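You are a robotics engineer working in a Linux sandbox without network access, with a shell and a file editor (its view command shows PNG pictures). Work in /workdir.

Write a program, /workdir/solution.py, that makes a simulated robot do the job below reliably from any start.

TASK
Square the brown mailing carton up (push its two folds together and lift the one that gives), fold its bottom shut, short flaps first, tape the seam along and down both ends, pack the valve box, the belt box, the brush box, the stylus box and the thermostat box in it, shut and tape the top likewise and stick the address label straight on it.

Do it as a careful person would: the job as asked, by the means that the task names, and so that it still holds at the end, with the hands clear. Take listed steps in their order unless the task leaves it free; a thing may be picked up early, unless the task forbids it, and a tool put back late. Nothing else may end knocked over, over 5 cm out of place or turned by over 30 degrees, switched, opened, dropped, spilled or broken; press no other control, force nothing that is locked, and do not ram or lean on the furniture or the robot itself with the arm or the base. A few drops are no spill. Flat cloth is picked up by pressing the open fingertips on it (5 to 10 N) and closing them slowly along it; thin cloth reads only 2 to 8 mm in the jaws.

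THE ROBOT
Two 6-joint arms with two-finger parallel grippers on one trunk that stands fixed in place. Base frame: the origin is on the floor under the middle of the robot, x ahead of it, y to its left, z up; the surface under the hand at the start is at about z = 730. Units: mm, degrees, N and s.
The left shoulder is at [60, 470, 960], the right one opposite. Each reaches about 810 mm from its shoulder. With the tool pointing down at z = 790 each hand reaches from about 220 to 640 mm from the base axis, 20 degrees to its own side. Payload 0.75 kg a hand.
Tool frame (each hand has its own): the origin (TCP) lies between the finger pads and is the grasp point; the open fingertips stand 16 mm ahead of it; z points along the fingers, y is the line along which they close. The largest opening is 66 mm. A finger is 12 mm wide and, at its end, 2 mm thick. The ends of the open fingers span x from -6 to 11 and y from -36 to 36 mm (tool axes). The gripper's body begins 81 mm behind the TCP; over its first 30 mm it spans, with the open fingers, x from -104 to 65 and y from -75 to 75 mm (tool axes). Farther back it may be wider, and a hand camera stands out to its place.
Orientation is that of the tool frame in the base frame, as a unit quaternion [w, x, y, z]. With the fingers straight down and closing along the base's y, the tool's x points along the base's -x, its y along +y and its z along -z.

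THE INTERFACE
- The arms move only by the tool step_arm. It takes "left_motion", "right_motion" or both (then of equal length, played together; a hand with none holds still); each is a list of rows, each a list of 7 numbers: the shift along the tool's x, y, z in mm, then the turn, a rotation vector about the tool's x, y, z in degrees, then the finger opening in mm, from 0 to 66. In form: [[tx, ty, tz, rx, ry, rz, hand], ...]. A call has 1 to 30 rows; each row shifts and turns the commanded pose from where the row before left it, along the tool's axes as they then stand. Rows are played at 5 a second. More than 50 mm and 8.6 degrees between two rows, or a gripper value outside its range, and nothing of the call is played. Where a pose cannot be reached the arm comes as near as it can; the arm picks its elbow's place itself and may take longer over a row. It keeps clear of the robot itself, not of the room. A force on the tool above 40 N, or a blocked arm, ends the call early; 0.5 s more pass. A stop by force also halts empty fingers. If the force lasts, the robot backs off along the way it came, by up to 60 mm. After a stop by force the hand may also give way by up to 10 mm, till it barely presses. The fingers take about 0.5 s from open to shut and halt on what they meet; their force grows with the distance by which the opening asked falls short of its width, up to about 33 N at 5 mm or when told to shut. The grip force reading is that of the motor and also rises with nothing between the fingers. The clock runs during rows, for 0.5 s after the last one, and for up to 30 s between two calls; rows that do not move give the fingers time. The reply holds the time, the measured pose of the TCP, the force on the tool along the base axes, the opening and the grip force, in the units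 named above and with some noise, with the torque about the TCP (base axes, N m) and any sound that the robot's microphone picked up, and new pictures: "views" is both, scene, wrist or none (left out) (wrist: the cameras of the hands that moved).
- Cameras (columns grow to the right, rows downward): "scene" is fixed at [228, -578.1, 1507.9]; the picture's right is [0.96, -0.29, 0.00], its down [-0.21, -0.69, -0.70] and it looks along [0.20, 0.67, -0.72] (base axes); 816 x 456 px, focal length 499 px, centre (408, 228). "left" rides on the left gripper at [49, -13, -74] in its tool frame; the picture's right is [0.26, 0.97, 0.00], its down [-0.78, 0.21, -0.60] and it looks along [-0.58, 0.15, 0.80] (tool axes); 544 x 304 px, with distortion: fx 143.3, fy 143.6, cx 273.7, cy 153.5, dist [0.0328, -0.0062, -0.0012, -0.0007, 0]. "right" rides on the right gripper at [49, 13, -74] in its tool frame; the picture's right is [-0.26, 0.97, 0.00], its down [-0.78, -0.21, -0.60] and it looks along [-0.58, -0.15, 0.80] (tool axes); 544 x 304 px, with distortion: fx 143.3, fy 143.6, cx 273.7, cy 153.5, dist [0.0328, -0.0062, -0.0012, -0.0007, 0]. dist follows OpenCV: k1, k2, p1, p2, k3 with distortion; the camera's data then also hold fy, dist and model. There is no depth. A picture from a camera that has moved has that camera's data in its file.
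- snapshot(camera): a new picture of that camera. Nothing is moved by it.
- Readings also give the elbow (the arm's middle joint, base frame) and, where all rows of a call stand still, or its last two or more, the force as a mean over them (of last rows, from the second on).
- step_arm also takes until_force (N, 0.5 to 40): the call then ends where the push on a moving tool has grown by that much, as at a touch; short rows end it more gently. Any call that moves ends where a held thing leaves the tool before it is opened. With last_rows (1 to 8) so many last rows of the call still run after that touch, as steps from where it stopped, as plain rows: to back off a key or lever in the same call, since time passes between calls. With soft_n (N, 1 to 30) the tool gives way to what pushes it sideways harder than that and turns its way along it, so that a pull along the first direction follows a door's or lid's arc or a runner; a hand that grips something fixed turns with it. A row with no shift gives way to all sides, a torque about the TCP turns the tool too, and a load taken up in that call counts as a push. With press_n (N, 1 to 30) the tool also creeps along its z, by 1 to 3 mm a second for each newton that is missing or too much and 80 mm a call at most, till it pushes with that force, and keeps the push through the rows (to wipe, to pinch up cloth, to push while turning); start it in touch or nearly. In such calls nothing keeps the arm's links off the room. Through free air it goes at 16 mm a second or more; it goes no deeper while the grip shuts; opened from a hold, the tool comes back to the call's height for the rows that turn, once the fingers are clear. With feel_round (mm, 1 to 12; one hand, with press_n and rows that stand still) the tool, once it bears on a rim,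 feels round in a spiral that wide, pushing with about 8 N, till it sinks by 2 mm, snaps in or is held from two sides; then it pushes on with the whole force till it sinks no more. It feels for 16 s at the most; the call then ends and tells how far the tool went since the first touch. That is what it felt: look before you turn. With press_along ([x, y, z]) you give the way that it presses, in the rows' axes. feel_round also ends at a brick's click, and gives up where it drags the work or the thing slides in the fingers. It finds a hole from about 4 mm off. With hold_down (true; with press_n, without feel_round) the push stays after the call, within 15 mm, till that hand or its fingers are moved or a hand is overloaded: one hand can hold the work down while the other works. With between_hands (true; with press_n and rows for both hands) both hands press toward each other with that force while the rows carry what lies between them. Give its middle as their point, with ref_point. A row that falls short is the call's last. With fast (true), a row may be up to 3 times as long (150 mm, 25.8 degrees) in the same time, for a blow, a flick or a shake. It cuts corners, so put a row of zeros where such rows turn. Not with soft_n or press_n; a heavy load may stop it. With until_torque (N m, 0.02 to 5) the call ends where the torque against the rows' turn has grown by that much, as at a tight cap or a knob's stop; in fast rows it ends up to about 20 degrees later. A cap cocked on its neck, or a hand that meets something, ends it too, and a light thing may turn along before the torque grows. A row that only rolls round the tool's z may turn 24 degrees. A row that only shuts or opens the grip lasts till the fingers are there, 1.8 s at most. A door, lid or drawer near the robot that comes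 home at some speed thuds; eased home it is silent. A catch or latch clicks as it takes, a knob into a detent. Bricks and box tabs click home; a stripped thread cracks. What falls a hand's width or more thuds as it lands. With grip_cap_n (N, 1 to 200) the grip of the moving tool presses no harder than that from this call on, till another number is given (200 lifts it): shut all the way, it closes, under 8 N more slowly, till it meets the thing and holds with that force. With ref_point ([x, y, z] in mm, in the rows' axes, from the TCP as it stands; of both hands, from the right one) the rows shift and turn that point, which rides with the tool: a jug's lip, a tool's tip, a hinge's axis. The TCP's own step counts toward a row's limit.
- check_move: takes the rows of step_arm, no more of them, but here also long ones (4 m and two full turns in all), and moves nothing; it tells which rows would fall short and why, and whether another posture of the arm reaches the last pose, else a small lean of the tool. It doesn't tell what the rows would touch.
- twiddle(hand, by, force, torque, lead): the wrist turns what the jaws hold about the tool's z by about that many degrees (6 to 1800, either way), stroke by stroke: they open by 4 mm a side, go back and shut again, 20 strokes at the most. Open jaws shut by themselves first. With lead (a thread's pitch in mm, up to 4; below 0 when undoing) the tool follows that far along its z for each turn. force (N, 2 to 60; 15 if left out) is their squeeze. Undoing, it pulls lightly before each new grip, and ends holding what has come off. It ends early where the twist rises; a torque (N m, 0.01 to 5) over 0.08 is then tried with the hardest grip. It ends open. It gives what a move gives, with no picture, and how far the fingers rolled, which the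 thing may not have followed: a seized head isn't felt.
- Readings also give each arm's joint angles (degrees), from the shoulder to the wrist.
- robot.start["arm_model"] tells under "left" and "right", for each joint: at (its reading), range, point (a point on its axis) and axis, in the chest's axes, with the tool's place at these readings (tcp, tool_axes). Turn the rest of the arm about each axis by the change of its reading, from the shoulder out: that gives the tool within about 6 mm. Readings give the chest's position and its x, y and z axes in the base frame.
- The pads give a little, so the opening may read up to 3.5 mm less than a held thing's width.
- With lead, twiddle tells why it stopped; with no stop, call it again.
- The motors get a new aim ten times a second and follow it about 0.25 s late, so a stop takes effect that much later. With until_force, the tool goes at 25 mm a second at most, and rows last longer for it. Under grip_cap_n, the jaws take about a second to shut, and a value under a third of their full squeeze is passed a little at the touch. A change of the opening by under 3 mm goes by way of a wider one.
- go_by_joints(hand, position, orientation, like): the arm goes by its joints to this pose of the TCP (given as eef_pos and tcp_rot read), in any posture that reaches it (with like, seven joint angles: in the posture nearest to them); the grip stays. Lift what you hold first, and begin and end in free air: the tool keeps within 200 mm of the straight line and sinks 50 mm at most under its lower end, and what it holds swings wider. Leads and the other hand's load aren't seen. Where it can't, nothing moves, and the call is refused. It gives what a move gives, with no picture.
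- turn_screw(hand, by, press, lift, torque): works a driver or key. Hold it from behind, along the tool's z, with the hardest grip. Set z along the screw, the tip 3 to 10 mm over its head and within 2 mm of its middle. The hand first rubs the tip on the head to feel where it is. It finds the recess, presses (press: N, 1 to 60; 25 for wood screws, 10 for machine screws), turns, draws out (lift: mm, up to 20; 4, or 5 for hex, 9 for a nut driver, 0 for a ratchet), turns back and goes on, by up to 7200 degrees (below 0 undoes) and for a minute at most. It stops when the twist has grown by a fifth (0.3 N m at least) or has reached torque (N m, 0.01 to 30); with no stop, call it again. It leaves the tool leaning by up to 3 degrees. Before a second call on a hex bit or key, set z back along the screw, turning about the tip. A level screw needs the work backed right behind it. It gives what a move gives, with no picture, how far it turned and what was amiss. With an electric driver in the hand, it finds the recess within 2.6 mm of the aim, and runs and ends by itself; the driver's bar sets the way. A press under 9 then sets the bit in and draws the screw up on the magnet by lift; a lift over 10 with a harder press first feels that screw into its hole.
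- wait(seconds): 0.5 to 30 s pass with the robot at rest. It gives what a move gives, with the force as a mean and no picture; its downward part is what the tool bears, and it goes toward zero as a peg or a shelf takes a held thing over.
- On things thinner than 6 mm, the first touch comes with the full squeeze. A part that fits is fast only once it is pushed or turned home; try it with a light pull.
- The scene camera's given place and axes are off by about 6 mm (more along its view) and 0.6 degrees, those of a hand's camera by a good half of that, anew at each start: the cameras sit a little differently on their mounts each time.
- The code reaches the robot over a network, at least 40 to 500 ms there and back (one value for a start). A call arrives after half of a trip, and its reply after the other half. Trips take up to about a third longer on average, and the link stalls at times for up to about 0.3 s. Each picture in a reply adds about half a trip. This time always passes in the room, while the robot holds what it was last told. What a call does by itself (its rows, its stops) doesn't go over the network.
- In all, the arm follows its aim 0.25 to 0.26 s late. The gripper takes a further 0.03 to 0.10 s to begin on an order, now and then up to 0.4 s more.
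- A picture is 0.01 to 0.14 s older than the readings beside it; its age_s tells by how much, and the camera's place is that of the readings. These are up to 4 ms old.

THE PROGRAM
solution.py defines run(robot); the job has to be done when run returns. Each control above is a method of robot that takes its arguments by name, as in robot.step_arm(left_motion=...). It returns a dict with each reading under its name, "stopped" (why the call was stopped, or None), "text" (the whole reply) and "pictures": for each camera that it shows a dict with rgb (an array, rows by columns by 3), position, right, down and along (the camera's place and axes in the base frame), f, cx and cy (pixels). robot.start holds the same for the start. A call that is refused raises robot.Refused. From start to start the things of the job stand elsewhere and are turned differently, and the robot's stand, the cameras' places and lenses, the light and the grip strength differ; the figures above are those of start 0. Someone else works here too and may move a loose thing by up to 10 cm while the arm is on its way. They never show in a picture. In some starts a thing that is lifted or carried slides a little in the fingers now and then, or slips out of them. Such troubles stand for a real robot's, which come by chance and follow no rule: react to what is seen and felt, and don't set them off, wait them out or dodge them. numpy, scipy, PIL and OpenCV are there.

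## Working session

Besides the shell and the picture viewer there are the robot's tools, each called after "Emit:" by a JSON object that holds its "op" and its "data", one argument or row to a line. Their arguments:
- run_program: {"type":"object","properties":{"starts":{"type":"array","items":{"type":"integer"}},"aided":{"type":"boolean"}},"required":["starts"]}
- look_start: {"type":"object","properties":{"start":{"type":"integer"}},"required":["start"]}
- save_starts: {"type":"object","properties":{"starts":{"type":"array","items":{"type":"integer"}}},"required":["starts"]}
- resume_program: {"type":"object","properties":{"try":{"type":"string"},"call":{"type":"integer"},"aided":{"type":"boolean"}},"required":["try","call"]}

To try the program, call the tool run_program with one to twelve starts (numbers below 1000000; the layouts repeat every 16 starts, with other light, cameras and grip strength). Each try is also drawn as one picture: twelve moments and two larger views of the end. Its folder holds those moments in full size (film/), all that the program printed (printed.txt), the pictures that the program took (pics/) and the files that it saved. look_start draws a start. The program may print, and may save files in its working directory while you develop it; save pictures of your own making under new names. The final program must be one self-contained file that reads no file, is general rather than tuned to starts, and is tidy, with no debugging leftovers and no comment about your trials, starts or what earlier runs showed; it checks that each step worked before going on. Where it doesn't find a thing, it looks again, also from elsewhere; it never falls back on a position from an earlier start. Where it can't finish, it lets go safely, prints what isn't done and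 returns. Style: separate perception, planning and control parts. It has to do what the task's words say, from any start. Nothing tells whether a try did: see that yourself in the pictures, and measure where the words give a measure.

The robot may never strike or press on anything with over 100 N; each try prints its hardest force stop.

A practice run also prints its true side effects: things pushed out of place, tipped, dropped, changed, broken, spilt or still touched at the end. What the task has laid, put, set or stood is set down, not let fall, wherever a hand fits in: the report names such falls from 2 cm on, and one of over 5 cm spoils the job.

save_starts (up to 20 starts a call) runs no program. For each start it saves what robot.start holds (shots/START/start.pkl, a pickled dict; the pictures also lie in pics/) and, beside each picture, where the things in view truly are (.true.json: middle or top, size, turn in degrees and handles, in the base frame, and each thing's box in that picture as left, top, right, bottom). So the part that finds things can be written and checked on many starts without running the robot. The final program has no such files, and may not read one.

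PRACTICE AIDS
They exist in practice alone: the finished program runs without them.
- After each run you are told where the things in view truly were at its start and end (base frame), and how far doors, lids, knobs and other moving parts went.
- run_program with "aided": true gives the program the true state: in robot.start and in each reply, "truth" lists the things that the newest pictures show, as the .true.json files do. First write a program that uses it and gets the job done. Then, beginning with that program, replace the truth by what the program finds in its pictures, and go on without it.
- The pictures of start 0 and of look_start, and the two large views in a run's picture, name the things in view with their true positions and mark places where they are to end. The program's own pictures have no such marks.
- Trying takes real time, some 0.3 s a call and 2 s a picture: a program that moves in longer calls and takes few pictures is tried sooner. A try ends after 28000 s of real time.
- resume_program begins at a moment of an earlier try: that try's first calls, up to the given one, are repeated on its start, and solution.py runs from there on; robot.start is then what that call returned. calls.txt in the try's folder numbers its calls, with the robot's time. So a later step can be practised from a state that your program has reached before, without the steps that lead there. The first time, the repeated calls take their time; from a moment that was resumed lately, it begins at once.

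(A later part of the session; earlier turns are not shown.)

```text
truly, parts that move: brown mailing carton left wall turns from 90 (shut) to 0 (open) degrees: 2 at the start, 2 to 110.9 on the way, 87.6 at the end; brown mailing carton back wall turns from 90 (shut) to 0 (open) degrees: 178 at the start, 45 to 178 on the way, 92.4 at the end; brown mailing carton left bottom flap turns from 90 (shut) to 0 (open) degrees: 0 at the start, 0 to 157.5 on the way, 95.4 at the end; brown mailing carton front bottom flap turns from 90 (shut) to 0 (open) degrees: 0 at the start, -46.9 to 90.7 on the way, 90.3 at the end; brown mailing carton back bottom flap turns from 90 (shut) to 0 (open) degrees: 0 at the start, -52 to 90.4 on the way, 90.4 at the end; brown mailing carton left top flap turns from 90 (shut) to 0 (open) degrees: 0 at the start, 0 to 0 on the way, 0 at the end; brown mailing carton front top flap turns from 90 (shut) to 0 (open) degrees: 0 at the start, 0 to 1.2 on the way, 0.6 at the end; brown mailing carton back top flap turns from 90 (shut) to 0 (open) degrees: 0 at the start, 0 to 2.3 on the way, 1.1 at the end
trouble 212 the tape does not cover the seam and its ends

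start 24: the program ran to its end; ended at 656 s after 280 calls; force stops 0; side effects: none; picture: runs/080_start24/film.png
truly, at the start (base frame, mm): brown mailing carton middle [406.0, 18.0, 732.0], turned -87.0 degrees; valve box middle [535.0, 421.0, 758.0], turned 2.0 degrees; brown mailing carton inside top [362.0, 16.0, 813.0], turned -87.0 degrees; belt box middle [549.0, 306.0, 751.0], turned 2.0 degrees; brush box middle [412.0, 413.0, 753.0], turned 2.0 degrees; stylus box middle [449.0, 297.0, 750.0], turned 2.0 degrees; thermostat box middle [365.0, 309.0, 755.0], turned 2.0 degrees; address label middle [597.0, -277.0, 805.0], turned -92.0 degrees; order board middle [459.0, 353.0, 734.0], turned -88.0 degrees; brown mailing carton front bottom flap middle [315.0, 13.0, 732.0], turned to 0.0 degrees (shut 90.0, open 0.0); brown mailing carton left bottom flap middle [317.0, 43.0, 738.0], turned to 0.0 degrees (shut 90.0, open 0.0); brown mailing carton back bottom flap middle [325.0, -147.0, 741.0], turned to 0.0 degrees (shut 90.0, open 0.0); brown mailing carton right bottom flap middle [330.0, -177.0, 735.0], turned to -0.0 degrees (shut 90.0, open 0.0); brown mailing carton left wall middle [404.0, 48.0, 738.0], turned to 2.0 degrees (shut 90.0, open 0.0); brown mailing carton back wall middle [416.0, -141.0, 741.0], turned to 178.0 degrees (shut 90.0, open 0.0); brown mailing carton right wall middle [418.0, -171.0, 735.0], turned to 2.0 degrees (shut 90.0, open 0.0)
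truly, at the end (base frame, mm): brown mailing carton middle [294.0, -89.0, 861.0], turned -57.0 degrees; valve box middle [535.0, 421.0, 758.0], turned 2.0 degrees; brown mailing carton inside top [363.0, -45.0, 906.0], turned -57.0 degrees; belt box middle [549.0, 306.0, 751.0], turned 2.0 degrees; brush box middle [412.0, 413.0, 753.0], turned 2.0 degrees; stylus box middle [449.0, 297.0, 750.0], turned 2.0 degrees; thermostat box middle [365.0, 309.0, 755.0], turned 2.0 degrees; address label middle [597.0, -277.0, 805.0], turned -92.0 degrees; brown mailing carton right bottom flap middle [405.0, -106.0, 906.0], turned to 92.8 degrees (shut 90.0, open 0.0); brown mailing carton left bottom flap middle [325.0, 12.0, 904.0], turned to 95.3 degrees (shut 90.0, open 0.0); brown mailing carton left wall middle [305.0, 47.0, 861.0], turned to 87.6 degrees (shut 90.0, open 0.0); brown mailing carton right wall middle [425.0, -141.0, 861.0], turned to 87.6 degrees (shut 90.0, open 0.0); brown mailing carton front bottom flap middle [329.0, -67.0, 912.0], turned to 90.3 degrees (shut 90.0, open 0.0); brown mailing carton back bottom flap middle [401.0, -28.0, 912.0], turned to 90.3 degrees (shut 90.0, open 0.0); brown mailing carton back wall middle [436.0, -6.0, 861.0], turned to 92.4 degrees (shut 90.0, open 0.0); brown mailing carton left top flap middle [305.0, 47.0, 774.0], turned to -0.0 degrees (shut 90.0, open 0.0)
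truly, parts that move: brown mailing carton front bottom flap turns from 90 (shut) to 0 (open) degrees: 0 at the start, -54.6 to 90.7 on the way, 90.3 at the end; brown mailing carton left bottom flap turns from 90 (shut) to 0 (open) degrees: 0 at the start, 0 to 157.4 on the way, 95.3 at the end; brown mailing carton back bottom flap turns from 90 (shut) to 0 (open) degrees: 0 at the start, -58.6 to 90.5 on the way, 90.3 at the end; brown mailing carton right bottom flap turns from 90 (shut) to 0 (open) degrees: -0 at the start, -0 to 153.3 on the way, 92.8 at the end; brown mailing carton left wall turns from 90 (shut) to 0 (open) degrees: 2 at the start, 2 to 111.5 on the way, 87.6 at the end; brown mailing carton back wall turns from 90 (shut) to 0 (open) degrees: 178 at the start, 45 to 178 on the way, 92.4 at the end; brown mailing carton right wall turns from 90 (shut) to 0 (open) degrees: 2 at the start, 2 to 135 on the way, 87.6 at the end; brown mailing carton left top flap turns from 90 (shut) to 0 (open) degrees: 0 at the start, 0 to 0 on the way, -0 at the end
trouble 206 the tape does not cover the seam and its ends

start 31: the program ran to its end; ended at 624 s after 290 calls; force stops 0; side effects: none; picture: runs/080_start31/film.png
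truly, at the start (base frame, mm): brown mailing carton middle [316.0, 78.0, 732.0], turned -95.0 degrees; valve box middle [355.0, 464.0, 758.0], turned 87.0 degrees; brown mailing carton inside top [271.0, 82.0, 813.0], turned -95.0 degrees; belt box middle [472.0, 468.0, 751.0], turned 87.0 degrees; brush box middle [353.0, 341.0, 753.0], turned 87.0 degrees; stylus box middle [471.0, 368.0, 750.0], turned 87.0 degrees; thermostat box middle [452.0, 285.0, 755.0], turned 87.0 degrees; address label middle [509.0, -280.0, 805.0], turned -90.0 degrees; brown mailing carton back wall middle [301.0, -81.0, 741.0], turned to 178.0 degrees (shut 90.0, open 0.0); brown mailing carton left wall middle [318.0, 108.0, 738.0], turned to 2.0 degrees (shut 90.0, open 0.0); brown mailing carton back bottom flap middle [210.0, -73.0, 741.0], turned to 0.0 degrees (shut 90.0, open 0.0); brown mailing carton front bottom flap middle [225.0, 87.0, 732.0], turned to 0.0 degrees (shut 90.0, open 0.0); brown mailing carton left bottom flap middle [231.0, 116.0, 738.0], turned to 0.0 degrees (shut 90.0, open 0.0); order board middle [417.0, 383.0, 734.0], turned -3.0 degrees; brown mailing carton back top flap middle [392.0, -89.0, 741.0], turned to 0.0 degrees (shut 90.0, open 0.0); brown mailing carton front top flap middle [407.0, 70.0, 732.0], turned to 0.0 degrees (shut 90.0, open 0.0)
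truly, at the end (base frame, mm): brown mailing carton middle [320.0, -81.0, 861.0], turned -54.0 degrees; valve box middle [355.0, 464.0, 758.0], turned 87.0 degrees; brown mailing carton inside top [386.0, -33.0, 906.0], turned -54.0 degrees; belt box middle [472.0, 468.0, 751.0], turned 87.0 degrees; brush box middle [353.0, 341.0, 753.0], turned 87.0 degrees; stylus box middle [471.0, 368.0, 750.0], turned 87.0 degrees; thermostat box middle [452.0, 285.0, 755.0], turned 87.0 degrees; address label middle [509.0, -280.0, 805.0], turned -90.0 degrees; brown mailing carton left bottom flap middle [344.0, 21.0, 905.0], turned to 95.2 degrees (shut 90.0, open 0.0); brown mailing carton right bottom flap middle [431.0, -92.0, 906.0], turned to 93.7 degrees (shut 90.0, open 0.0); brown mailing carton left wall middle [322.0, 55.0, 861.0], turned to 87.6 degrees (shut 90.0, open 0.0); brown mailing carton right wall middle [454.0, -126.0, 861.0], turned to 87.6 degrees (shut 90.0, open 0.0); brown mailing carton front bottom flap middle [353.0, -57.0, 912.0], turned to 90.4 degrees (shut 90.0, open 0.0); brown mailing carton back bottom flap middle [423.0, -14.0, 912.0], turned to 90.4 degrees (shut 90.0, open 0.0); brown mailing carton back wall middle [456.0, 10.0, 861.0], turned to 92.4 degrees (shut 90.0, open 0.0); label feeder middle [535.0, -280.0, 767.0], turned -90.0 degrees
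truly, parts that move: brown mailing carton back wall turns from 90 (shut) to 0 (open) degrees: 178 at the start, 45 to 178 on the way, 92.4 at the end; brown mailing carton left wall turns from 90 (shut) to 0 (open) degrees: 2 at the start, 2 to 110.5 on the way, 87.6 at the end; brown mailing carton back bottom flap turns from 90 (shut) to 0 (open) degrees: 0 at the start, -58.7 to 90.5 on the way, 90.4 at the end; brown mailing carton front bottom flap turns from 90 (shut) to 0 (open) degrees: 0 at the start, -48.8 to 90.9 on the way, 90.4 at the end; brown mailing carton left bottom flap turns from 90 (shut) to 0 (open) degrees: 0 at the start, 0 to 157.2 on the way, 95.2 at the end; brown mailing carton back top flap turns from 90 (shut) to 0 (open) degrees: 0 at the start, 0 to 2 on the way, 0.2 at the end; brown mailing carton front top flap turns from 90 (shut) to 0 (open) degrees: 0 at the start, -0.3 to 1.3 on the way, 0.7 at the end; brown mailing carton left top flap turns from 90 (shut) to 0 (open) degrees: 0 at the start, 0 to 0 on the way, 0 at the end
trouble 220 the tape does not cover the seam and its ends

start 34: the program ran to its end; ended at 523 s after 245 calls; force stops 0; side effects: none; picture: runs/080_start34/film.png
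truly, at the start (base frame, mm): brown mailing carton middle [327.0, -16.0, 732.0], turned -93.0 degrees; valve box middle [292.0, 283.0, 758.0], turned 178.0 degrees; brown mailing carton inside top [283.0, -14.0, 813.0], turned -93.0 degrees; belt box middle [287.0, 400.0, 751.0], turned 178.0 degrees; brush box middle [415.0, 282.0, 753.0], turned 178.0 degrees; stylus box middle [387.0, 401.0, 750.0], turned 178.0 degrees; thermostat box middle [471.0, 382.0, 755.0], turned 178.0 degrees; address label middle [509.0, -280.0, 805.0], turned -90.0 degrees; brown mailing carton left wall middle [329.0, 14.0, 738.0], turned to 2.0 degrees (shut 90.0, open 0.0); brown mailing carton left top flap middle [416.0, 9.0, 738.0], turned to 0.0 degrees (shut 90.0, open 0.0); brown mailing carton front top flap middle [418.0, -21.0, 732.0], turned to 0.0 degrees (shut 90.0, open 0.0); brown mailing carton left bottom flap middle [241.0, 18.0, 738.0], turned to 0.0 degrees (shut 90.0, open 0.0); brown mailing carton front bottom flap middle [236.0, -11.0, 732.0], turned to 0.0 degrees (shut 90.0, open 0.0); brown mailing carton back wall middle [318.0, -176.0, 741.0], turned to 178.0 degrees (shut 90.0, open 0.0); brown mailing carton back top flap middle [410.0, -181.0, 741.0], turned to 0.0 degrees (shut 90.0, open 0.0); order board middle [373.0, 346.0, 734.0], turned 88.0 degrees
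truly, at the end (base frame, mm): brown mailing carton middle [323.0, -75.0, 861.0], turned -55.0 degrees; valve box middle [292.0, 283.0, 758.0], turned 178.0 degrees; brown mailing carton inside top [390.0, -28.0, 906.0], turned -55.0 degrees; belt box middle [287.0, 400.0, 751.0], turned 178.0 degrees; brush box middle [415.0, 282.0, 753.0], turned 178.0 degrees; stylus box middle [387.0, 401.0, 750.0], turned 178.0 degrees; thermostat box middle [471.0, 382.0, 755.0], turned 178.0 degrees; address label middle [509.0, -280.0, 805.0], turned -90.0 degrees; brown mailing carton left bottom flap middle [350.0, 27.0, 905.0], turned to 94.8 degrees (shut 90.0, open 0.0); brown mailing carton right bottom flap middle [433.0, -89.0, 906.0], turned to 92.6 degrees (shut 90.0, open 0.0); brown mailing carton left wall middle [328.0, 61.0, 861.0], turned to 87.6 degrees (shut 90.0, open 0.0); brown mailing carton right wall middle [455.0, -123.0, 861.0], turned to 87.6 degrees (shut 90.0, open 0.0); brown mailing carton back bottom flap middle [427.0, -10.0, 912.0], turned to 90.3 degrees (shut 90.0, open 0.0); brown mailing carton front bottom flap middle [356.0, -51.0, 912.0], turned to 90.4 degrees (shut 90.0, open 0.0); brown mailing carton back wall middle [461.0, 13.0, 861.0], turned to 92.4 degrees (shut 90.0, open 0.0); label feeder middle [535.0, -280.0, 767.0], turned -90.0 degrees
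truly, parts that move: brown mailing carton left wall turns from 90 (shut) to 0 (open) degrees: 2 at the start, 2 to 110.8 on the way, 87.6 at the end; brown mailing carton left top flap turns from 90 (shut) to 0 (open) degrees: 0 at the start, 0 to 0 on the way, -0 at the end; brown mailing carton front top flap turns from 90 (shut) to 0 (open) degrees: 0 at the start, 0 to 1.7 on the way, 0.5 at the end; brown mailing carton left bottom flap turns from 90 (shut) to 0 (open) degrees: 0 at the start, 0 to 156.7 on the way, 94.8 at the end; brown mailing carton front bottom flap turns from 90 (shut) to 0 (open) degrees: 0 at the start, -42.1 to 90.6 on the way, 90.4 at the end; brown mailing carton back wall turns from 90 (shut) to 0 (open) degrees: 178 at the start, 45 to 178 on the way, 92.4 at the end; brown mailing carton back top flap turns from 90 (shut) to 0 (open) degrees: 0 at the start, 0 to 1.5 on the way, 1.3 at the end; brown mailing carton back bottom flap turns from 90 (shut) to 0 (open) degrees: 0 at the start, -51 to 90.4 on the way, 90.3 at the end
trouble 154 the tape gun has slipped in the fingers

start 49: the program ran to its end; ended at 542 s after 283 calls; force stops 0; side effects: none; picture: runs/080_start49/film.png
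truly, at the start (base frame, mm): valve box middle [419.0, 458.0, 758.0], turned 91.0 degrees; brown mailing carton inside top [432.0, 97.0, 813.0], turned -97.0 degrees; belt box middle [534.0, 471.0, 751.0], turned 91.0 degrees; brush box middle [426.0, 335.0, 753.0], turned 91.0 degrees; stylus box middle [542.0, 371.0, 750.0], turned 91.0 degrees; thermostat box middle [529.0, 287.0, 755.0], turned 91.0 degrees; address label middle [659.0, -230.0, 805.0], turned -90.0 degrees; brown mailing carton back bottom flap middle [367.0, -56.0, 741.0], turned to 0.0 degrees (shut 90.0, open 0.0); brown mailing carton right bottom flap middle [367.0, -87.0, 735.0], turned to -0.0 degrees (shut 90.0, open 0.0); brown mailing carton front bottom flap middle [386.0, 103.0, 732.0], turned to 0.0 degrees (shut 90.0, open 0.0); brown mailing carton left bottom flap middle [393.0, 132.0, 738.0], turned to 0.0 degrees (shut 90.0, open 0.0); brown mailing carton back wall middle [457.0, -67.0, 741.0], turned to 178.0 degrees (shut 90.0, open 0.0); brown mailing carton right wall middle [454.0, -97.0, 735.0], turned to 2.0 degrees (shut 90.0, open 0.0); brown mailing carton left wall middle [480.0, 122.0, 738.0], turned to 2.0 degrees (shut 90.0, open 0.0); brown mailing carton back top flap middle [548.0, -78.0, 741.0], turned to 0.0 degrees (shut 90.0, open 0.0); order board middle [487.0, 382.0, 734.0], turned 1.0 degrees
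truly, at the end (base frame, mm): brown mailing carton middle [347.0, -85.0, 861.0], turned -54.0 degrees; valve box middle [419.0, 458.0, 758.0], turned 91.0 degrees; brown mailing carton inside top [413.0, -37.0, 906.0], turned -54.0 degrees; belt box middle [534.0, 471.0, 751.0], turned 91.0 degrees; brush box middle [426.0, 335.0, 753.0], turned 91.0 degrees; stylus box middle [542.0, 371.0, 750.0], turned 91.0 degrees; thermostat box middle [529.0, 287.0, 755.0], turned 91.0 degrees; address label middle [659.0, -230.0, 805.0], turned -90.0 degrees; brown mailing carton left bottom flap middle [372.0, 17.0, 904.0], turned to 95.7 degrees (shut 90.0, open 0.0); brown mailing carton right bottom flap middle [459.0, -97.0, 906.0], turned to 93.4 degrees (shut 90.0, open 0.0); brown mailing carton left wall middle [350.0, 51.0, 861.0], turned to 87.6 degrees (shut 90.0, open 0.0); brown mailing carton right wall middle [481.0, -130.0, 861.0], turned to 87.6 degrees (shut 90.0, open 0.0); brown mailing carton front bottom flap middle [380.0, -61.0, 912.0], turned to 90.4 degrees (shut 90.0, open 0.0); brown mailing carton back bottom flap middle [451.0, -18.0, 912.0], turned to 90.4 degrees (shut 90.0, open 0.0); brown mailing carton back wall middle [483.0, 6.0, 861.0], turned to 92.4 degrees (shut 90.0, open 0.0); brown mailing carton left top flap middle [350.0, 51.0, 774.0], turned to -0.0 degrees (shut 90.0, open 0.0)
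truly, parts that move: brown mailing carton back bottom flap turns from 90 (shut) to 0 (open) degrees: 0 at the start, -58.6 to 90.5 on the way, 90.4 at the end; brown mailing carton right bottom flap turns from 90 (shut) to 0 (open) degrees: -0 at the start, -0 to 154.4 on the way, 93.4 at the end; brown mailing carton front bottom flap turns from 90 (shut) to 0 (open) degrees: 0 at the start, -55.4 to 91.1 on the way, 90.4 at the end; brown mailing carton left bottom flap turns from 90 (shut) to 0 (open) degrees: 0 at the start, 0 to 157.9 on the way, 95.7 at the end; brown mailing carton back wall turns from 90 (shut) to 0 (open) degrees: 178 at the start, 45 to 178 on the way, 92.4 at the end; brown mailing carton right wall turns from 90 (shut) to 0 (open) degrees: 2 at the start, 2 to 135 on the way, 87.6 at the end; brown mailing carton left wall turns from 90 (shut) to 0 (open) degrees: 2 at the start, 2 to 135 on the way, 87.6 at the end; brown mailing carton back top flap turns from 90 (shut) to 0 (open) degrees: 0 at the start, 0 to 1.5 on the way, 1 at the end
trouble 211 the tape does not cover the seam and its ends

start 39: the program ran to its end; ended at 620 s after 286 calls; force stops 0; side effects: none; picture: runs/080_start39/film.png
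truly, at the start (base frame, mm): brown mailing carton middle [490.0, 105.0, 732.0], turned -90.0 degrees; valve box middle [430.0, 458.0, 758.0], turned 98.0 degrees; brown mailing carton inside top [445.0, 105.0, 813.0], turned -90.0 degrees; belt box middle [543.0, 484.0, 751.0], turned 98.0 degrees; brush box middle [451.0, 337.0, 753.0], turned 98.0 degrees; stylus box middle [562.0, 386.0, 750.0], turned 98.0 degrees; thermostat box middle [559.0, 301.0, 755.0], turned 98.0 degrees; address label middle [659.0, -230.0, 805.0], turned -90.0 degrees; brown mailing carton back bottom flap middle [399.0, -55.0, 741.0], turned to 0.0 degrees (shut 90.0, open 0.0); brown mailing carton front bottom flap middle [399.0, 105.0, 732.0], turned to 0.0 degrees (shut 90.0, open 0.0); brown mailing carton right bottom flap middle [403.0, -85.0, 735.0], turned to -0.0 degrees (shut 90.0, open 0.0); brown mailing carton left bottom flap middle [403.0, 135.0, 738.0], turned to 0.0 degrees (shut 90.0, open 0.0); order board middle [506.0, 390.0, 734.0], turned 8.0 degrees; brown mailing carton back wall middle [490.0, -55.0, 741.0], turned to 178.0 degrees (shut 90.0, open 0.0); brown mailing carton right wall middle [490.0, -85.0, 735.0], turned to 2.0 degrees (shut 90.0, open 0.0); brown mailing carton left wall middle [490.0, 135.0, 738.0], turned to 2.0 degrees (shut 90.0, open 0.0)
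truly, at the end (base frame, mm): brown mailing carton middle [348.0, -75.0, 861.0], turned -53.0 degrees; valve box middle [430.0, 458.0, 758.0], turned 98.0 degrees; brown mailing carton inside top [413.0, -25.0, 906.0], turned -53.0 degrees; belt box middle [543.0, 484.0, 751.0], turned 98.0 degrees; brush box middle [451.0, 337.0, 753.0], turned 98.0 degrees; stylus box middle [562.0, 386.0, 750.0], turned 98.0 degrees; thermostat box middle [559.0, 301.0, 755.0], turned 98.0 degrees; address label middle [659.0, -230.0, 805.0], turned -90.0 degrees; brown mailing carton left bottom flap middle [371.0, 28.0, 904.0], turned to 95.3 degrees (shut 90.0, open 0.0); brown mailing carton left wall middle [348.0, 61.0, 861.0], turned to 87.6 degrees (shut 90.0, open 0.0); brown mailing carton right bottom flap middle [460.0, -84.0, 906.0], turned to 92.8 degrees (shut 90.0, open 0.0); brown mailing carton right wall middle [483.0, -117.0, 861.0], turned to 87.6 degrees (shut 90.0, open 0.0); brown mailing carton front bottom flap middle [381.0, -50.0, 912.0], turned to 90.3 degrees (shut 90.0, open 0.0); brown mailing carton back bottom flap middle [450.0, -6.0, 912.0], turned to 90.3 degrees (shut 90.0, open 0.0); brown mailing carton back wall middle [483.0, 19.0, 861.0], turned to 92.4 degrees (shut 90.0, open 0.0); brown mailing carton left top flap middle [348.0, 61.0, 774.0], turned to 0.0 degrees (shut 90.0, open 0.0)
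truly, parts that move: brown mailing carton back bottom flap turns from 90 (shut) to 0 (open) degrees: 0 at the start, -59 to 90.6 on the way, 90.3 at the end; brown mailing carton front bottom flap turns from 90 (shut) to 0 (open) degrees: 0 at the start, -54 to 91 on the way, 90.3 at the end; brown mailing carton right bottom flap turns from 90 (shut) to 0 (open) degrees: -0 at the start, -0 to 153.2 on the way, 92.8 at the end; brown mailing carton left bottom flap turns from 90 (shut) to 0 (open) degrees: 0 at the start, 0 to 157.4 on the way, 95.3 at the end; brown mailing carton back wall turns from 90 (shut) to 0 (open) degrees: 178 at the start, 45 to 178 on the way, 92.4 at the end; brown mailing carton right wall turns from 90 (shut) to 0 (open) degrees: 2 at the start, 2 to 135 on the way, 87.6 at the end; brown mailing carton left wall turns from 90 (shut) to 0 (open) degrees: 2 at the start, 2 to 111.6 on the way, 87.6 at the end; brown mailing carton left top flap turns from 90 (shut) to 0 (open) degrees: 0 at the start, 0 to 0 on the way, 0 at the end
trouble 211 the tape does not cover the seam and its ends

start 71: the program ran to its end; ended at 546 s after 285 calls; force stops 0; side effects: none; picture: runs/080_start71/film.png
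truly, at the start (base frame, mm): valve box middle [430.0, 458.0, 758.0], turned 98.0 degrees; brown mailing carton inside top [445.0, 105.0, 813.0], turned -90.0 degrees; belt box middle [543.0, 484.0, 751.0], turned 98.0 degrees; brush box middle [451.0, 337.0, 753.0], turned 98.0 degrees; stylus box middle [562.0, 386.0, 750.0], turned 98.0 degrees; thermostat box middle [559.0, 300.0, 755.0], turned 98.0 degrees; address label middle [659.0, -230.0, 805.0], turned -90.0 degrees; brown mailing carton back bottom flap middle [399.0, -55.0, 741.0], turned to 0.0 degrees (shut 90.0, open 0.0); brown mailing carton right bottom flap middle [403.0, -85.0, 735.0], turned to -0.0 degrees (shut 90.0, open 0.0); brown mailing carton front bottom flap middle [399.0, 105.0, 732.0], turned to 0.0 degrees (shut 90.0, open 0.0); brown mailing carton left bottom flap middle [403.0, 135.0, 738.0], turned to 0.0 degrees (shut 90.0, open 0.0); brown mailing carton back wall middle [490.0, -55.0, 741.0], turned to 178.0 degrees (shut 90.0, open 0.0); brown mailing carton right wall middle [490.0, -85.0, 735.0], turned to 2.0 degrees (shut 90.0, open 0.0); brown mailing carton left wall middle [490.0, 135.0, 738.0], turned to 2.0 degrees (shut 90.0, open 0.0); brown mailing carton back top flap middle [581.0, -55.0, 741.0], turned to 0.0 degrees (shut 90.0, open 0.0); brown mailing carton right top flap middle [577.0, -85.0, 735.0], turned to -0.0 degrees (shut 90.0, open 0.0)
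truly, at the end (base frame, mm): brown mailing carton middle [348.0, -80.0, 861.0], turned -53.0 degrees; valve box middle [430.0, 458.0, 758.0], turned 98.0 degrees; brown mailing carton inside top [414.0, -31.0, 906.0], turned -53.0 degrees; belt box middle [543.0, 484.0, 751.0], turned 98.0 degrees; brush box middle [451.0, 337.0, 753.0], turned 98.0 degrees; stylus box middle [562.0, 386.0, 750.0], turned 98.0 degrees; thermostat box middle [559.0, 300.0, 755.0], turned 98.0 degrees; address label middle [659.0, -230.0, 805.0], turned -90.0 degrees; brown mailing carton left bottom flap middle [372.0, 23.0, 904.0], turned to 95.4 degrees (shut 90.0, open 0.0); brown mailing carton right bottom flap middle [460.0, -90.0, 906.0], turned to 93.4 degrees (shut 90.0, open 0.0); brown mailing carton left wall middle [349.0, 56.0, 861.0], turned to 87.6 degrees (shut 90.0, open 0.0); brown mailing carton right wall middle [483.0, -123.0, 861.0], turned to 87.6 degrees (shut 90.0, open 0.0); brown mailing carton front bottom flap middle [381.0, -55.0, 912.0], turned to 90.3 degrees (shut 90.0, open 0.0); brown mailing carton back bottom flap middle [451.0, -11.0, 912.0], turned to 90.4 degrees (shut 90.0, open 0.0); brown mailing carton back wall middle [483.0, 13.0, 861.0], turned to 92.4 degrees (shut 90.0, open 0.0); brown mailing carton left top flap middle [349.0, 56.0, 774.0], turned to 0.0 degrees (shut 90.0, open 0.0)
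truly, parts that move: brown mailing carton back bottom flap turns from 90 (shut) to 0 (open) degrees: 0 at the start, -52.7 to 90.4 on the way, 90.4 at the end; brown mailing carton right bottom flap turns from 90 (shut) to 0 (open) degrees: -0 at the start, -0 to 154.3 on the way, 93.4 at the end; brown mailing carton front bottom flap turns from 90 (shut) to 0 (open) degrees: 0 at the start, -46.4 to 90.7 on the way, 90.3 at the end; brown mailing carton left bottom flap turns from 90 (shut) to 0 (open) degrees: 0 at the start, 0 to 157.5 on the way, 95.4 at the end; brown mailing carton back wall turns from 90 (shut) to 0 (open) degrees: 178 at the start, 45 to 178 on the way, 92.4 at the end; brown mailing carton right wall turns from 90 (shut) to 0 (open) degrees: 2 at the start, 2 to 135 on the way, 87.6 at the end; brown mailing carton left wall turns from 90 (shut) to 0 (open) degrees: 2 at the start, 2 to 110.9 on the way, 87.6 at the end; brown mailing carton back top flap turns from 90 (shut) to 0 (open) degrees: 0 at the start, -0.2 to 1.8 on the way, 1 at the end
trouble 214 the tape does not cover the seam and its ends

start 61: the program ran to its end; ended at 631 s after 298 calls; force stops 0; side effects: none; picture: runs/080_start61/film.png
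truly, at the start (base frame, mm): valve box middle [413.0, 308.0, 758.0], turned 171.0 degrees; brown mailing carton inside top [433.0, 62.0, 813.0], turned -99.0 degrees; belt box middle [421.0, 424.0, 751.0], turned 171.0 degrees; brush box middle [536.0, 293.0, 753.0], turned 171.0 degrees; stylus box middle [521.0, 414.0, 750.0], turned 171.0 degrees; thermostat box middle [602.0, 387.0, 755.0], turned 171.0 degrees; address label middle [639.0, -278.0, 805.0], turned -88.0 degrees; brown mailing carton back bottom flap middle [363.0, -89.0, 741.0], turned to 0.0 degrees (shut 90.0, open 0.0); brown mailing carton front bottom flap middle [387.0, 69.0, 732.0], turned to 0.0 degrees (shut 90.0, open 0.0); brown mailing carton left bottom flap middle [395.0, 98.0, 738.0], turned to 0.0 degrees (shut 90.0, open 0.0); brown mailing carton back wall middle [453.0, -103.0, 741.0], turned to 178.0 degrees (shut 90.0, open 0.0); order board middle [501.0, 362.0, 734.0], turned 81.0 degrees; brown mailing carton left wall middle [481.0, 85.0, 738.0], turned to 2.0 degrees (shut 90.0, open 0.0); brown mailing carton back top flap middle [543.0, -117.0, 741.0], turned to 0.0 degrees (shut 90.0, open 0.0); brown mailing carton front top flap middle [567.0, 42.0, 732.0], turned to 0.0 degrees (shut 90.0, open 0.0); brown mailing carton left top flap middle [568.0, 72.0, 738.0], turned to 0.0 degrees (shut 90.0, open 0.0)
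truly, at the end (base frame, mm): brown mailing carton middle [353.0, -76.0, 861.0], turned -54.0 degrees; valve box middle [413.0, 308.0, 758.0], turned 171.0 degrees; brown mailing carton inside top [418.0, -27.0, 906.0], turned -54.0 degrees; belt box middle [421.0, 424.0, 751.0], turned 171.0 degrees; stylus box middle [521.0, 414.0, 750.0], turned 171.0 degrees; thermostat box middle [602.0, 387.0, 755.0], turned 171.0 degrees; address label middle [639.0, -278.0, 805.0], turned -88.0 degrees; brown mailing carton right bottom flap middle [464.0, -86.0, 906.0], turned to 93.0 degrees (shut 90.0, open 0.0); brown mailing carton left bottom flap middle [377.0, 27.0, 904.0], turned to 95.3 degrees (shut 90.0, open 0.0); brown mailing carton left wall middle [354.0, 60.0, 861.0], turned to 87.6 degrees (shut 90.0, open 0.0); brown mailing carton right wall middle [487.0, -119.0, 861.0], turned to 87.6 degrees (shut 90.0, open 0.0); brown mailing carton front bottom flap middle [385.0, -51.0, 912.0], turned to 90.3 degrees (shut 90.0, open 0.0); brown mailing carton back bottom flap middle [455.0, -8.0, 912.0], turned to 90.4 degrees (shut 90.0, open 0.0); brown mailing carton back wall middle [488.0, 17.0, 861.0], turned to 92.4 degrees (shut 90.0, open 0.0); brown mailing carton left top flap middle [354.0, 61.0, 774.0], turned to 0.0 degrees (shut 90.0, open 0.0); brown mailing carton right top flap middle [487.0, -120.0, 774.0], turned to -0.0 degrees (shut 90.0, open 0.0)
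truly, parts that move: brown mailing carton back bottom flap turns from 90 (shut) to 0 (open) degrees: 0 at the start, -54.5 to 90.4 on the way, 90.4 at the end; brown mailing carton front bottom flap turns from 90 (shut) to 0 (open) degrees: 0 at the start, -50.2 to 90.9 on the way, 90.3 at the end; brown mailing carton left bottom flap turns from 90 (shut) to 0 (open) degrees: 0 at the start, 0 to 157.5 on the way, 95.3 at the end; brown mailing carton back wall turns from 90 (shut) to 0 (open) degrees: 178 at the start, 45 to 178 on the way, 92.4 at the end; brown mailing carton left wall turns from 90 (shut) to 0 (open) degrees: 2 at the start, 2 to 111.3 on the way, 87.6 at the end; brown mailing carton back top flap turns from 90 (shut) to 0 (open) degrees: 0 at the start, 0 to 1.5 on the way, 0.9 at the end; brown mailing carton front top flap turns from 90 (shut) to 0 (open) degrees: 0 at the start, -0.1 to 1.5 on the way, 0.1 at the end; brown mailing carton left top flap turns from 90 (shut) to 0 (open) degrees: 0 at the start, 0 to 0 on the way, 0 at the end
trouble 213 the tape does not cover the seam and its ends

start 50: the program ran to its end; ended at 518 s after 263 calls; force stops 0; side effects: none; picture: runs/080_start50/film.png
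truly, at the start (base frame, mm): brown mailing carton middle [327.0, -16.0, 732.0], turned -93.0 degrees; valve box middle [292.0, 283.0, 758.0], turned 178.0 degrees; brown mailing carton inside top [283.0, -14.0, 813.0], turned -93.0 degrees; belt box middle [287.0, 400.0, 751.0], turned 178.0 degrees; brush box middle [415.0, 282.0, 753.0], turned 178.0 degrees; stylus box middle [387.0, 401.0, 750.0], turned 178.0 degrees; thermostat box middle [471.0, 382.0, 755.0], turned 178.0 degrees; address label middle [509.0, -280.0, 805.0], turned -90.0 degrees; brown mailing carton front bottom flap middle [236.0, -11.0, 732.0], turned to 0.0 degrees (shut 90.0, open 0.0); brown mailing carton left wall middle [329.0, 14.0, 738.0], turned to 2.0 degrees (shut 90.0, open 0.0); brown mailing carton left bottom flap middle [241.0, 18.0, 738.0], turned to 0.0 degrees (shut 90.0, open 0.0); brown mailing carton back wall middle [318.0, -176.0, 741.0], turned to 178.0 degrees (shut 90.0, open 0.0); brown mailing carton back bottom flap middle [227.0, -171.0, 741.0], turned to 0.0 degrees (shut 90.0, open 0.0); brown mailing carton right wall middle [317.0, -206.0, 735.0], turned to 2.0 degrees (shut 90.0, open 0.0); brown mailing carton front top flap middle [418.0, -21.0, 732.0], turned to 0.0 degrees (shut 90.0, open 0.0); brown mailing carton right bottom flap middle [229.0, -201.0, 735.0], turned to -0.0 degrees (shut 90.0, open 0.0)
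truly, at the end (base frame, mm): brown mailing carton middle [325.0, -81.0, 861.0], turned -54.0 degrees; brown mailing carton inside top [391.0, -33.0, 906.0], turned -54.0 degrees; thermostat box middle [471.0, 382.0, 755.0], turned 178.0 degrees; address label middle [547.0, -294.0, 805.0], turned -64.0 degrees; brown mailing carton right bottom flap middle [436.0, -92.0, 906.0], turned to 93.0 degrees (shut 90.0, open 0.0); brown mailing carton left bottom flap middle [350.0, 21.0, 904.0], turned to 95.7 degrees (shut 90.0, open 0.0); brown mailing carton left wall middle [327.0, 55.0, 861.0], turned to 87.6 degrees (shut 90.0, open 0.0); brown mailing carton right wall middle [459.0, -126.0, 861.0], turned to 87.6 degrees (shut 90.0, open 0.0); brown mailing carton front bottom flap middle [358.0, -57.0, 912.0], turned to 90.4 degrees (shut 90.0, open 0.0); brown mailing carton back bottom flap middle [428.0, -14.0, 912.0], turned to 90.4 degrees (shut 90.0, open 0.0); brown mailing carton back wall middle [461.0, 10.0, 861.0], turned to 92.4 degrees (shut 90.0, open 0.0); brown mailing carton right top flap middle [459.0, -126.0, 774.0], turned to -0.0 degrees (shut 90.0, open 0.0); brown mailing carton left top flap middle [327.0, 55.0, 774.0], turned to -0.0 degrees (shut 90.0, open 0.0); label feeder middle [564.0, -293.0, 767.0], turned -68.0 degrees; red tape gun middle [379.0, -432.0, 759.0], turned -2.0 degrees; order board middle [373.0, 346.0, 734.0], turned 88.0 degrees
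truly, parts that move: brown mailing carton front bottom flap turns from 90 (shut) to 0 (open) degrees: 0 at the start, -46.2 to 90.8 on the way, 90.4 at the end; brown mailing carton left wall turns from 90 (shut) to 0 (open) degrees: 2 at the start, 2 to 110 on the way, 87.6 at the end; brown mailing carton left bottom flap turns from 90 (shut) to 0 (open) degrees: 0 at the start, 0 to 158 on the way, 95.7 at the end; brown mailing carton back wall turns from 90 (shut) to 0 (open) degrees: 178 at the start, 45 to 178 on the way, 92.4 at the end; brown mailing carton back bottom flap turns from 90 (shut) to 0 (open) degrees: 0 at the start, -50.7 to 90.4 on the way, 90.4 at the end; brown mailing carton right wall turns from 90 (shut) to 0 (open) degrees: 2 at the start, 2 to 135 on the way, 87.6 at the end; brown mailing carton front top flap turns from 90 (shut) to 0 (open) degrees: 0 at the start, -0.2 to 2.1 on the way, 0.6 at the end; brown mailing carton right bottom flap turns from 90 (shut) to 0 (open) degrees: -0 at the start, -0 to 153.7 on the way, 93 at the end
trouble 186 stopped in row 15 (right hand): the held thing left the tool; the commanded pose is now th

start 38: the program ran to its end; ended at 631 s after 286 calls; force stops 0; side effects: none; picture: runs/080_start38/film.png
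truly, at the start (base frame, mm): brown mailing carton middle [406.0, 33.0, 732.0], turned -68.0 degrees; valve box middle [353.0, 308.0, 758.0], turned 168.0 degrees; brown mailing carton inside top [364.0, 16.0, 813.0], turned -68.0 degrees; belt box middle [367.0, 423.0, 751.0], turned 168.0 degrees; brush box middle [474.0, 286.0, 753.0], turned 168.0 degrees; stylus box middle [466.0, 407.0, 750.0], turned 168.0 degrees; thermostat box middle [545.0, 375.0, 755.0], turned 168.0 degrees; address label middle [609.0, -280.0, 805.0], turned -90.0 degrees; order board middle [443.0, 356.0, 734.0], turned 78.0 degrees; brown mailing carton back bottom flap middle [382.0, -149.0, 741.0], turned to 0.0 degrees (shut 90.0, open 0.0); brown mailing carton front bottom flap middle [321.0, -1.0, 732.0], turned to 0.0 degrees (shut 90.0, open 0.0); brown mailing carton left bottom flap middle [313.0, 28.0, 738.0], turned to 0.0 degrees (shut 90.0, open 0.0); brown mailing carton back wall middle [466.0, -115.0, 741.0], turned to 178.0 degrees (shut 90.0, open 0.0); brown mailing carton left wall middle [394.0, 61.0, 738.0], turned to 2.0 degrees (shut 90.0, open 0.0); brown mailing carton back top flap middle [551.0, -80.0, 741.0], turned to 0.0 degrees (shut 90.0, open 0.0); brown mailing carton front top flap middle [490.0, 68.0, 732.0], turned to 0.0 degrees (shut 90.0, open 0.0)
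truly, at the end (base frame, mm): brown mailing carton middle [320.0, -74.0, 861.0], turned -53.0 degrees; valve box middle [353.0, 308.0, 758.0], turned 168.0 degrees; brown mailing carton inside top [385.0, -25.0, 906.0], turned -53.0 degrees; belt box middle [367.0, 423.0, 751.0], turned 168.0 degrees; brush box middle [474.0, 286.0, 753.0], turned 168.0 degrees; stylus box middle [466.0, 407.0, 750.0], turned 168.0 degrees; thermostat box middle [545.0, 375.0, 755.0], turned 168.0 degrees; address label middle [609.0, -280.0, 805.0], turned -90.0 degrees; brown mailing carton left bottom flap middle [344.0, 29.0, 905.0], turned to 95.1 degrees (shut 90.0, open 0.0); brown mailing carton right bottom flap middle [431.0, -84.0, 906.0], turned to 93.1 degrees (shut 90.0, open 0.0); brown mailing carton left wall middle [321.0, 62.0, 861.0], turned to 87.6 degrees (shut 90.0, open 0.0); brown mailing carton right wall middle [454.0, -118.0, 861.0], turned to 87.6 degrees (shut 90.0, open 0.0); brown mailing carton front bottom flap middle [352.0, -50.0, 912.0], turned to 90.4 degrees (shut 90.0, open 0.0); brown mailing carton back bottom flap middle [422.0, -6.0, 912.0], turned to 90.4 degrees (shut 90.0, open 0.0); brown mailing carton back wall middle [455.0, 18.0, 861.0], turned to 92.4 degrees (shut 90.0, open 0.0); brown mailing carton left top flap middle [321.0, 62.0, 774.0], turned to -0.1 degrees (shut 90.0, open 0.0)
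truly, parts that move: brown mailing carton back bottom flap turns from 90 (shut) to 0 (open) degrees: 0 at the start, -60.6 to 90.4 on the way, 90.4 at the end; brown mailing carton front bottom flap turns from 90 (shut) to 0 (open) degrees: 0 at the start, -58.2 to 90.6 on the way, 90.4 at the end; brown mailing carton left bottom flap turns from 90 (shut) to 0 (open) degrees: 0 at the start, 0 to 157.1 on the way, 95.1 at the end; brown mailing carton back wall turns from 90 (shut) to 0 (open) degrees: 178 at the start, 45 to 178 on the way, 92.4 at the end; brown mailing carton left wall turns from 90 (shut) to 0 (open) degrees: 2 at the start, 2 to 135 on the way, 87.6 at the end; brown mailing carton back top flap turns from 90 (shut) to 0 (open) degrees: 0 at the start, 0 to 1.4 on the way, 1.2 at the end; brown mailing carton front top flap turns from 90 (shut) to 0 (open) degrees: 0 at the start, -0.4 to 1.3 on the way, 0.2 at the end; brown mailing carton left top flap turns from 90 (shut) to 0 (open) degrees: 0 at the start, -0.1 to 0 on the way, -0.1 at the end
trouble 211 the tape does not cover the seam and its ends
```

```bash
cd /workdir/dev; python3 gv.py 080 2>&1 | tail -80
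```

```text
080 24 186 taped 1.00 
   128,-4,-51/2 129,-2,-52/2 128,-4,-31/2R 128,-5,-10/2R 128,3,22/-2 95,-5,22/3 68,-8,14/6RR 36,-7,14/4R -24,-8,14/7RR -56,-5,14/10R -99,-2,14/11RR -139,2,-13/50 -124,8,-30/48R -123,6,-31/48 -124,6,-31/47 -123,7,-30/48 -123,7,-33/49 -124,5,-49/50R
080 24 260 taped 1.00 
   130,-3,-50/2R 129,-3,-50/2 130,-2,-51/2 130,-4,-31/2R 131,-4,-11/1R 130,0,23/-2 98,-6,23/3 69,-9,14/6RR 36,-8,14/4R -22,-7,14/7RR -56,-6,14/9R -107,1,14/9RR -139,7,-11/50 -125,10,-29/47 -123,12,-29/48 -124,9,-29/47R -123,9,-34/48 -123,8,-36/49R -123,9,-46/50 -106,16,15/53RR
080 31 201 taped 1.00 
   128,-2,-50/1R 127,-3,-52/0 127,-1,-29/0R 128,-2,-7/0R 129,-2,24/-3 97,-10,25/2 68,-14,14/5RR 38,-11,14/4R -22,-9,14/7RR -56,-6,14/9R -98,-1,14/10R -136,3,-9/50 -124,5,-26/48R -125,4,-25/47 -124,4,-34/47 -127,5,-50/47R
080 31 271 taped 1.00 
   128,-7,-52/1 128,-5,-50/1R 126,-5,-29/0R 128,-5,-9/1R 127,8,23/-3 96,5,23/3 70,-2,14/6RR 36,-7,13/4R -23,-7,14/7RR -59,-5,14/9R -105,-2,14/10R -137,5,-10/51 -127,-0,-25/49R -126,3,-26/48 -126,4,-32/48 -125,7,-51/48R -119,9,9/49RR
080 34 226 taped 1.00 
   130,-5,-53/0 130,-5,-53/0 128,-2,-33/-0R 128,-4,-31/-1 130,-2,-12/-0R 135,17,18/-2 101,13,19/3 76,8,14/5R 41,1,15/3R -18,-7,14/6R -52,-4,14/9R -96,-0,14/10RR -132,6,-11/51 -123,8,-29/46 -123,11,-30/46R -122,11,-29/46 -124,10,-35/46 -123,9,-49/48R -119,10,10/49RR
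080 38 191 taped 1.00 
   129,2,-46/-2R 129,2,-28/-1R 129,2,-7/-1R 131,7,30/-3 99,4,30/2 71,0,14/4RR 34,1,14/2R -23,0,14/6RR -59,1,14/8R -98,5,14/9R -135,16,-2/50 -138,15,-7/49 -141,15,-10/49 -125,-10,-11/50R -124,-6,-6/50 -124,-4,-17/50R -123,-1,-34/50
080 38 266 taped 1.00 
   129,2,-47/-1R 129,2,-30/-0R 130,2,-7/-0R 129,4,30/-3 94,2,32/2 69,-1,14/5RR 32,0,14/2R -26,1,14/6RR -58,2,14/9R -104,9,14/9R -140,12,-7/50 -140,13,-10/50 -125,-10,-11/51R -125,-11,-10/51 -126,-7,-17/51R -124,-3,-35/51 -78,-0,37/60RR
080 39 192 taped 1.00 
   127,2,-51/-0R 129,4,-31/1R 129,1,-9/0R 130,3,21/-2 99,-2,24/3 76,-5,14/6R 41,-5,14/4R -18,-4,14/7R -53,-2,14/10R -95,2,14/10RR -135,7,-11/51 -124,7,-26/48R -125,7,-27/48 -124,8,-28/48 -125,10,-32/48 -125,7,-49/48R
080 39 267 taped 1.00 
   129,3,-47/1R 128,-0,-26/0R 129,2,-5/0R 132,7,26/-1 100,2,29/3 70,-5,14/6RR 38,-2,14/4R -21,-1,14/7RR -57,2,14/10R -106,3,14/9R -137,14,-3/50 -138,13,-7/50 -123,6,-15/49 -125,6,-17/48R -124,6,-24/48R -125,6,-31/48 -125,6,-42/48R -96,11,19/52RR
080 49 192 taped 1.00 
   128,1,-54/2 128,3,-56/2 128,1,-56/2 130,2,-36/2R 129,2,-12/0R 129,18,17/-2 94,13,14/2R 72,6,14/5R 34,-5,14/3RR -21,-8,13/7RR -55,-9,14/10R -98,-9,15/10RR -139,1,-13/50 -126,5,-31/47 -125,7,-32/46 -125,7,-32/46 -123,7,-38/47R -125,4,-54/48
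080 49 264 taped 1.00 
   128,13,-52/2 129,11,-54/2 129,9,-32/2R 129,9,-31/2 130,5,-11/1R 137,15,19/0 106,10,19/5 110,7,14/15R 106,7,14/22 35,9,15/25RR -0,13,15/27R -39,23,15/28R -134,18,-21/50R -125,-2,-37/47 -124,2,-37/47SR -124,4,-46/46 -123,4,-63/46 -125,3,-12/46R
080 50 173 Trouble with " 
   127,-6,-51/-1R 128,-4,-30/-1R 128,-5,-9/-1R 134,7,22/-2 99,-3,22/3 73,0,14/5R 38,-4,13/3R -20,-3,14/7RR -55,0,14/9R -97,4,14/9RR -134,8,-10/50 -125,2,-21/50R -124,2,-20/50 -123,4,-27/51 -125,8,-44/51R
080 50 244 taped 1.00 
   129,-5,-50/-1R 127,-7,-30/-1R 128,-6,-9/-1R 135,5,22/-2 102,2,26/3 71,1,14/5RR 39,0,14/4R -21,-2,13/7RR -55,1,14/9R -99,7,14/9RR -136,13,-10/50 -125,9,-19/50R -125,8,-17/50 -125,5,-27/50R -125,7,-43/50R -94,15,17/52RR
080 61 193 taped 1.00 
   128,-5,-42/-2R 128,-5,-25/-1R 128,-7,-5/-1R 130,10,27/-2 99,3,28/3 75,3,14/7R 38,7,14/3R -21,8,14/7RR -53,10,14/10R -97,15,14/10RR -134,22,1/51 -136,20,-5/51 -139,21,-6/51 -123,9,-7/52R -124,8,-4/51 -124,8,-15/51 -124,10,-30/51
080 61 278 taped 1.00 
   128,-1,-51/-2R 127,0,-34/-2R 128,-2,-11/-1R 135,9,20/-1 133,7,26/-1 105,3,28/4 100,-2,27/4 76,2,14/6RR 44,3,14/5R -13,6,14/8RR -46,2,14/11R -95,8,15/10R -131,9,-11/52R -125,-1,-20/52R -126,1,-21/50 -125,3,-28/51 -125,6,-45/51R -111,7,15/53RR
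080 65 193 taped 0.95 
   127,-3,-57/2 127,-0,-59/2 127,-2,-59/2 128,-2,-57/3 128,-2,-57/2 126,-4,-36/0R 128,-5,-17/-0R 126,5,12/-3 94,1,15/2 71,-7,14/5RR 34,-10,14/3R -22,-8,14/7RR -51,-11,14/11R -110,-54,11/9R -143,2,-12/50 -126,2,-34/47 -126,2,-34/46 -126,-1,-33/47 -126,-1,-33/47 -125,0,-22/49SR -127,3,-31/50 -126,2,-45/51R -85,10,20/56R
080 65 269 taped 1.00 
   126,5,-51/1 127,7,-52/2 126,6,-52/2 128,6,-53/2 127,4,-33/1R 129,3,-12/0R 125,8,19/-3 96,3,18/2 68,-8,14/5RR 35,-9,14/3R -19,-7,14/7RR -53,-8,14/10R -100,-9,15/10RR -138,0,-9/50 -126,3,-31/46 -125,5,-32/46 -124,5,-32/46 -126,5,-28/46R -127,5,-35/47 -124,6,-48/49R -116,7,14/51RR
080 67 204 taped 1.00 
   128,1,-57/1 128,1,-58/1 128,1,-59/1 128,1,-60/1 129,-1,-39/0R 128,-1,-18/-2R 127,19,12/-3R 98,13,14/2 76,7,14/5R 44,-0,14/4R -18,-11,14/6RR -49,-13,14/10R -90,-9,15/11R -133,-3,-19/50R -123,6,-38/46 -125,7,-40/45 -124,7,-39/45SR -125,7,-44/46 -124,8,-58/47 -125,7,-9/47R
080 67 277 taped 1.00 
   129,8,-54/0 130,6,-56/1 130,5,-35/1R 129,5,-14/0R 131,12,21/-3 100,9,20/2 75,-2,14/5R 41,-5,14/4R -18,-3,14/7R -51,-3,14/10R -99,2,14/10RR -136,10,-7/50 -124,-2,-26/48R -125,0,-27/47 -125,2,-27/46R -123,1,-23/48 -125,2,-29/48 -124,1,-40/50R -82,10,22/55RR
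080 71 195 taped 1.00 
   129,-10,-54/-1R 128,-7,-34/-1R 128,-8,-13/-1R 129,-0,19/-2 129,-0,24/-2 100,-4,26/3 74,-8,14/6RR 41,-8,14/3R -15,-4,14/7RR -49,-4,14/10R -92,3,14/10R -129,7,-13/51R -124,4,-23/50R -125,2,-25/50 -125,2,-30/50 -125,1,-46/50R
080 71 266 taped 1.00 
   129,-5,-50/-1R 130,-5,-31/-1R 129,-6,-9/-1R 129,-1,22/-3 96,-8,23/2 72,-7,14/5RR 39,-4,13/3R -23,-4,14/6RR -53,-2,14/10R -101,2,14/9RR -136,8,-9/50 -124,0,-13/53R -124,-1,-14/52 -124,-2,-23/51R -125,-1,-39/52R -92,6,15/54RR
080 76 193 taped 1.00 
   130,-6,-54/1 128,-7,-55/0 128,-5,-54/0 128,-4,-34/0R 127,-6,-12/-1R 131,7,20/-3 99,-0,19/2 71,-9,14/4RR 39,-12,14/3R -20,-9,14/6R -54,-7,14/9R -95,-5,14/10RR -135,3,-13/50 -125,4,-31/47 -124,8,-28/47 -123,11,-40/46R -124,13,-56/46
080 76 268 taped 1.00 
   128,-8,-51/0 130,-9,-53/1 129,-8,-53/1 129,-7,-32/1R 128,-9,-13/-0R 132,2,19/-2 98,-4,21/3 74,-12,14/5R 39,-11,14/4R -19,-7,14/6RR -52,-8,14/10R -98,-4,14/10RR -136,4,-10/50 -126,5,-30/47 -124,6,-31/46R -126,8,-33/46 -123,6,-36/46 -124,8,-51/48R -121,8,6/49RR
```

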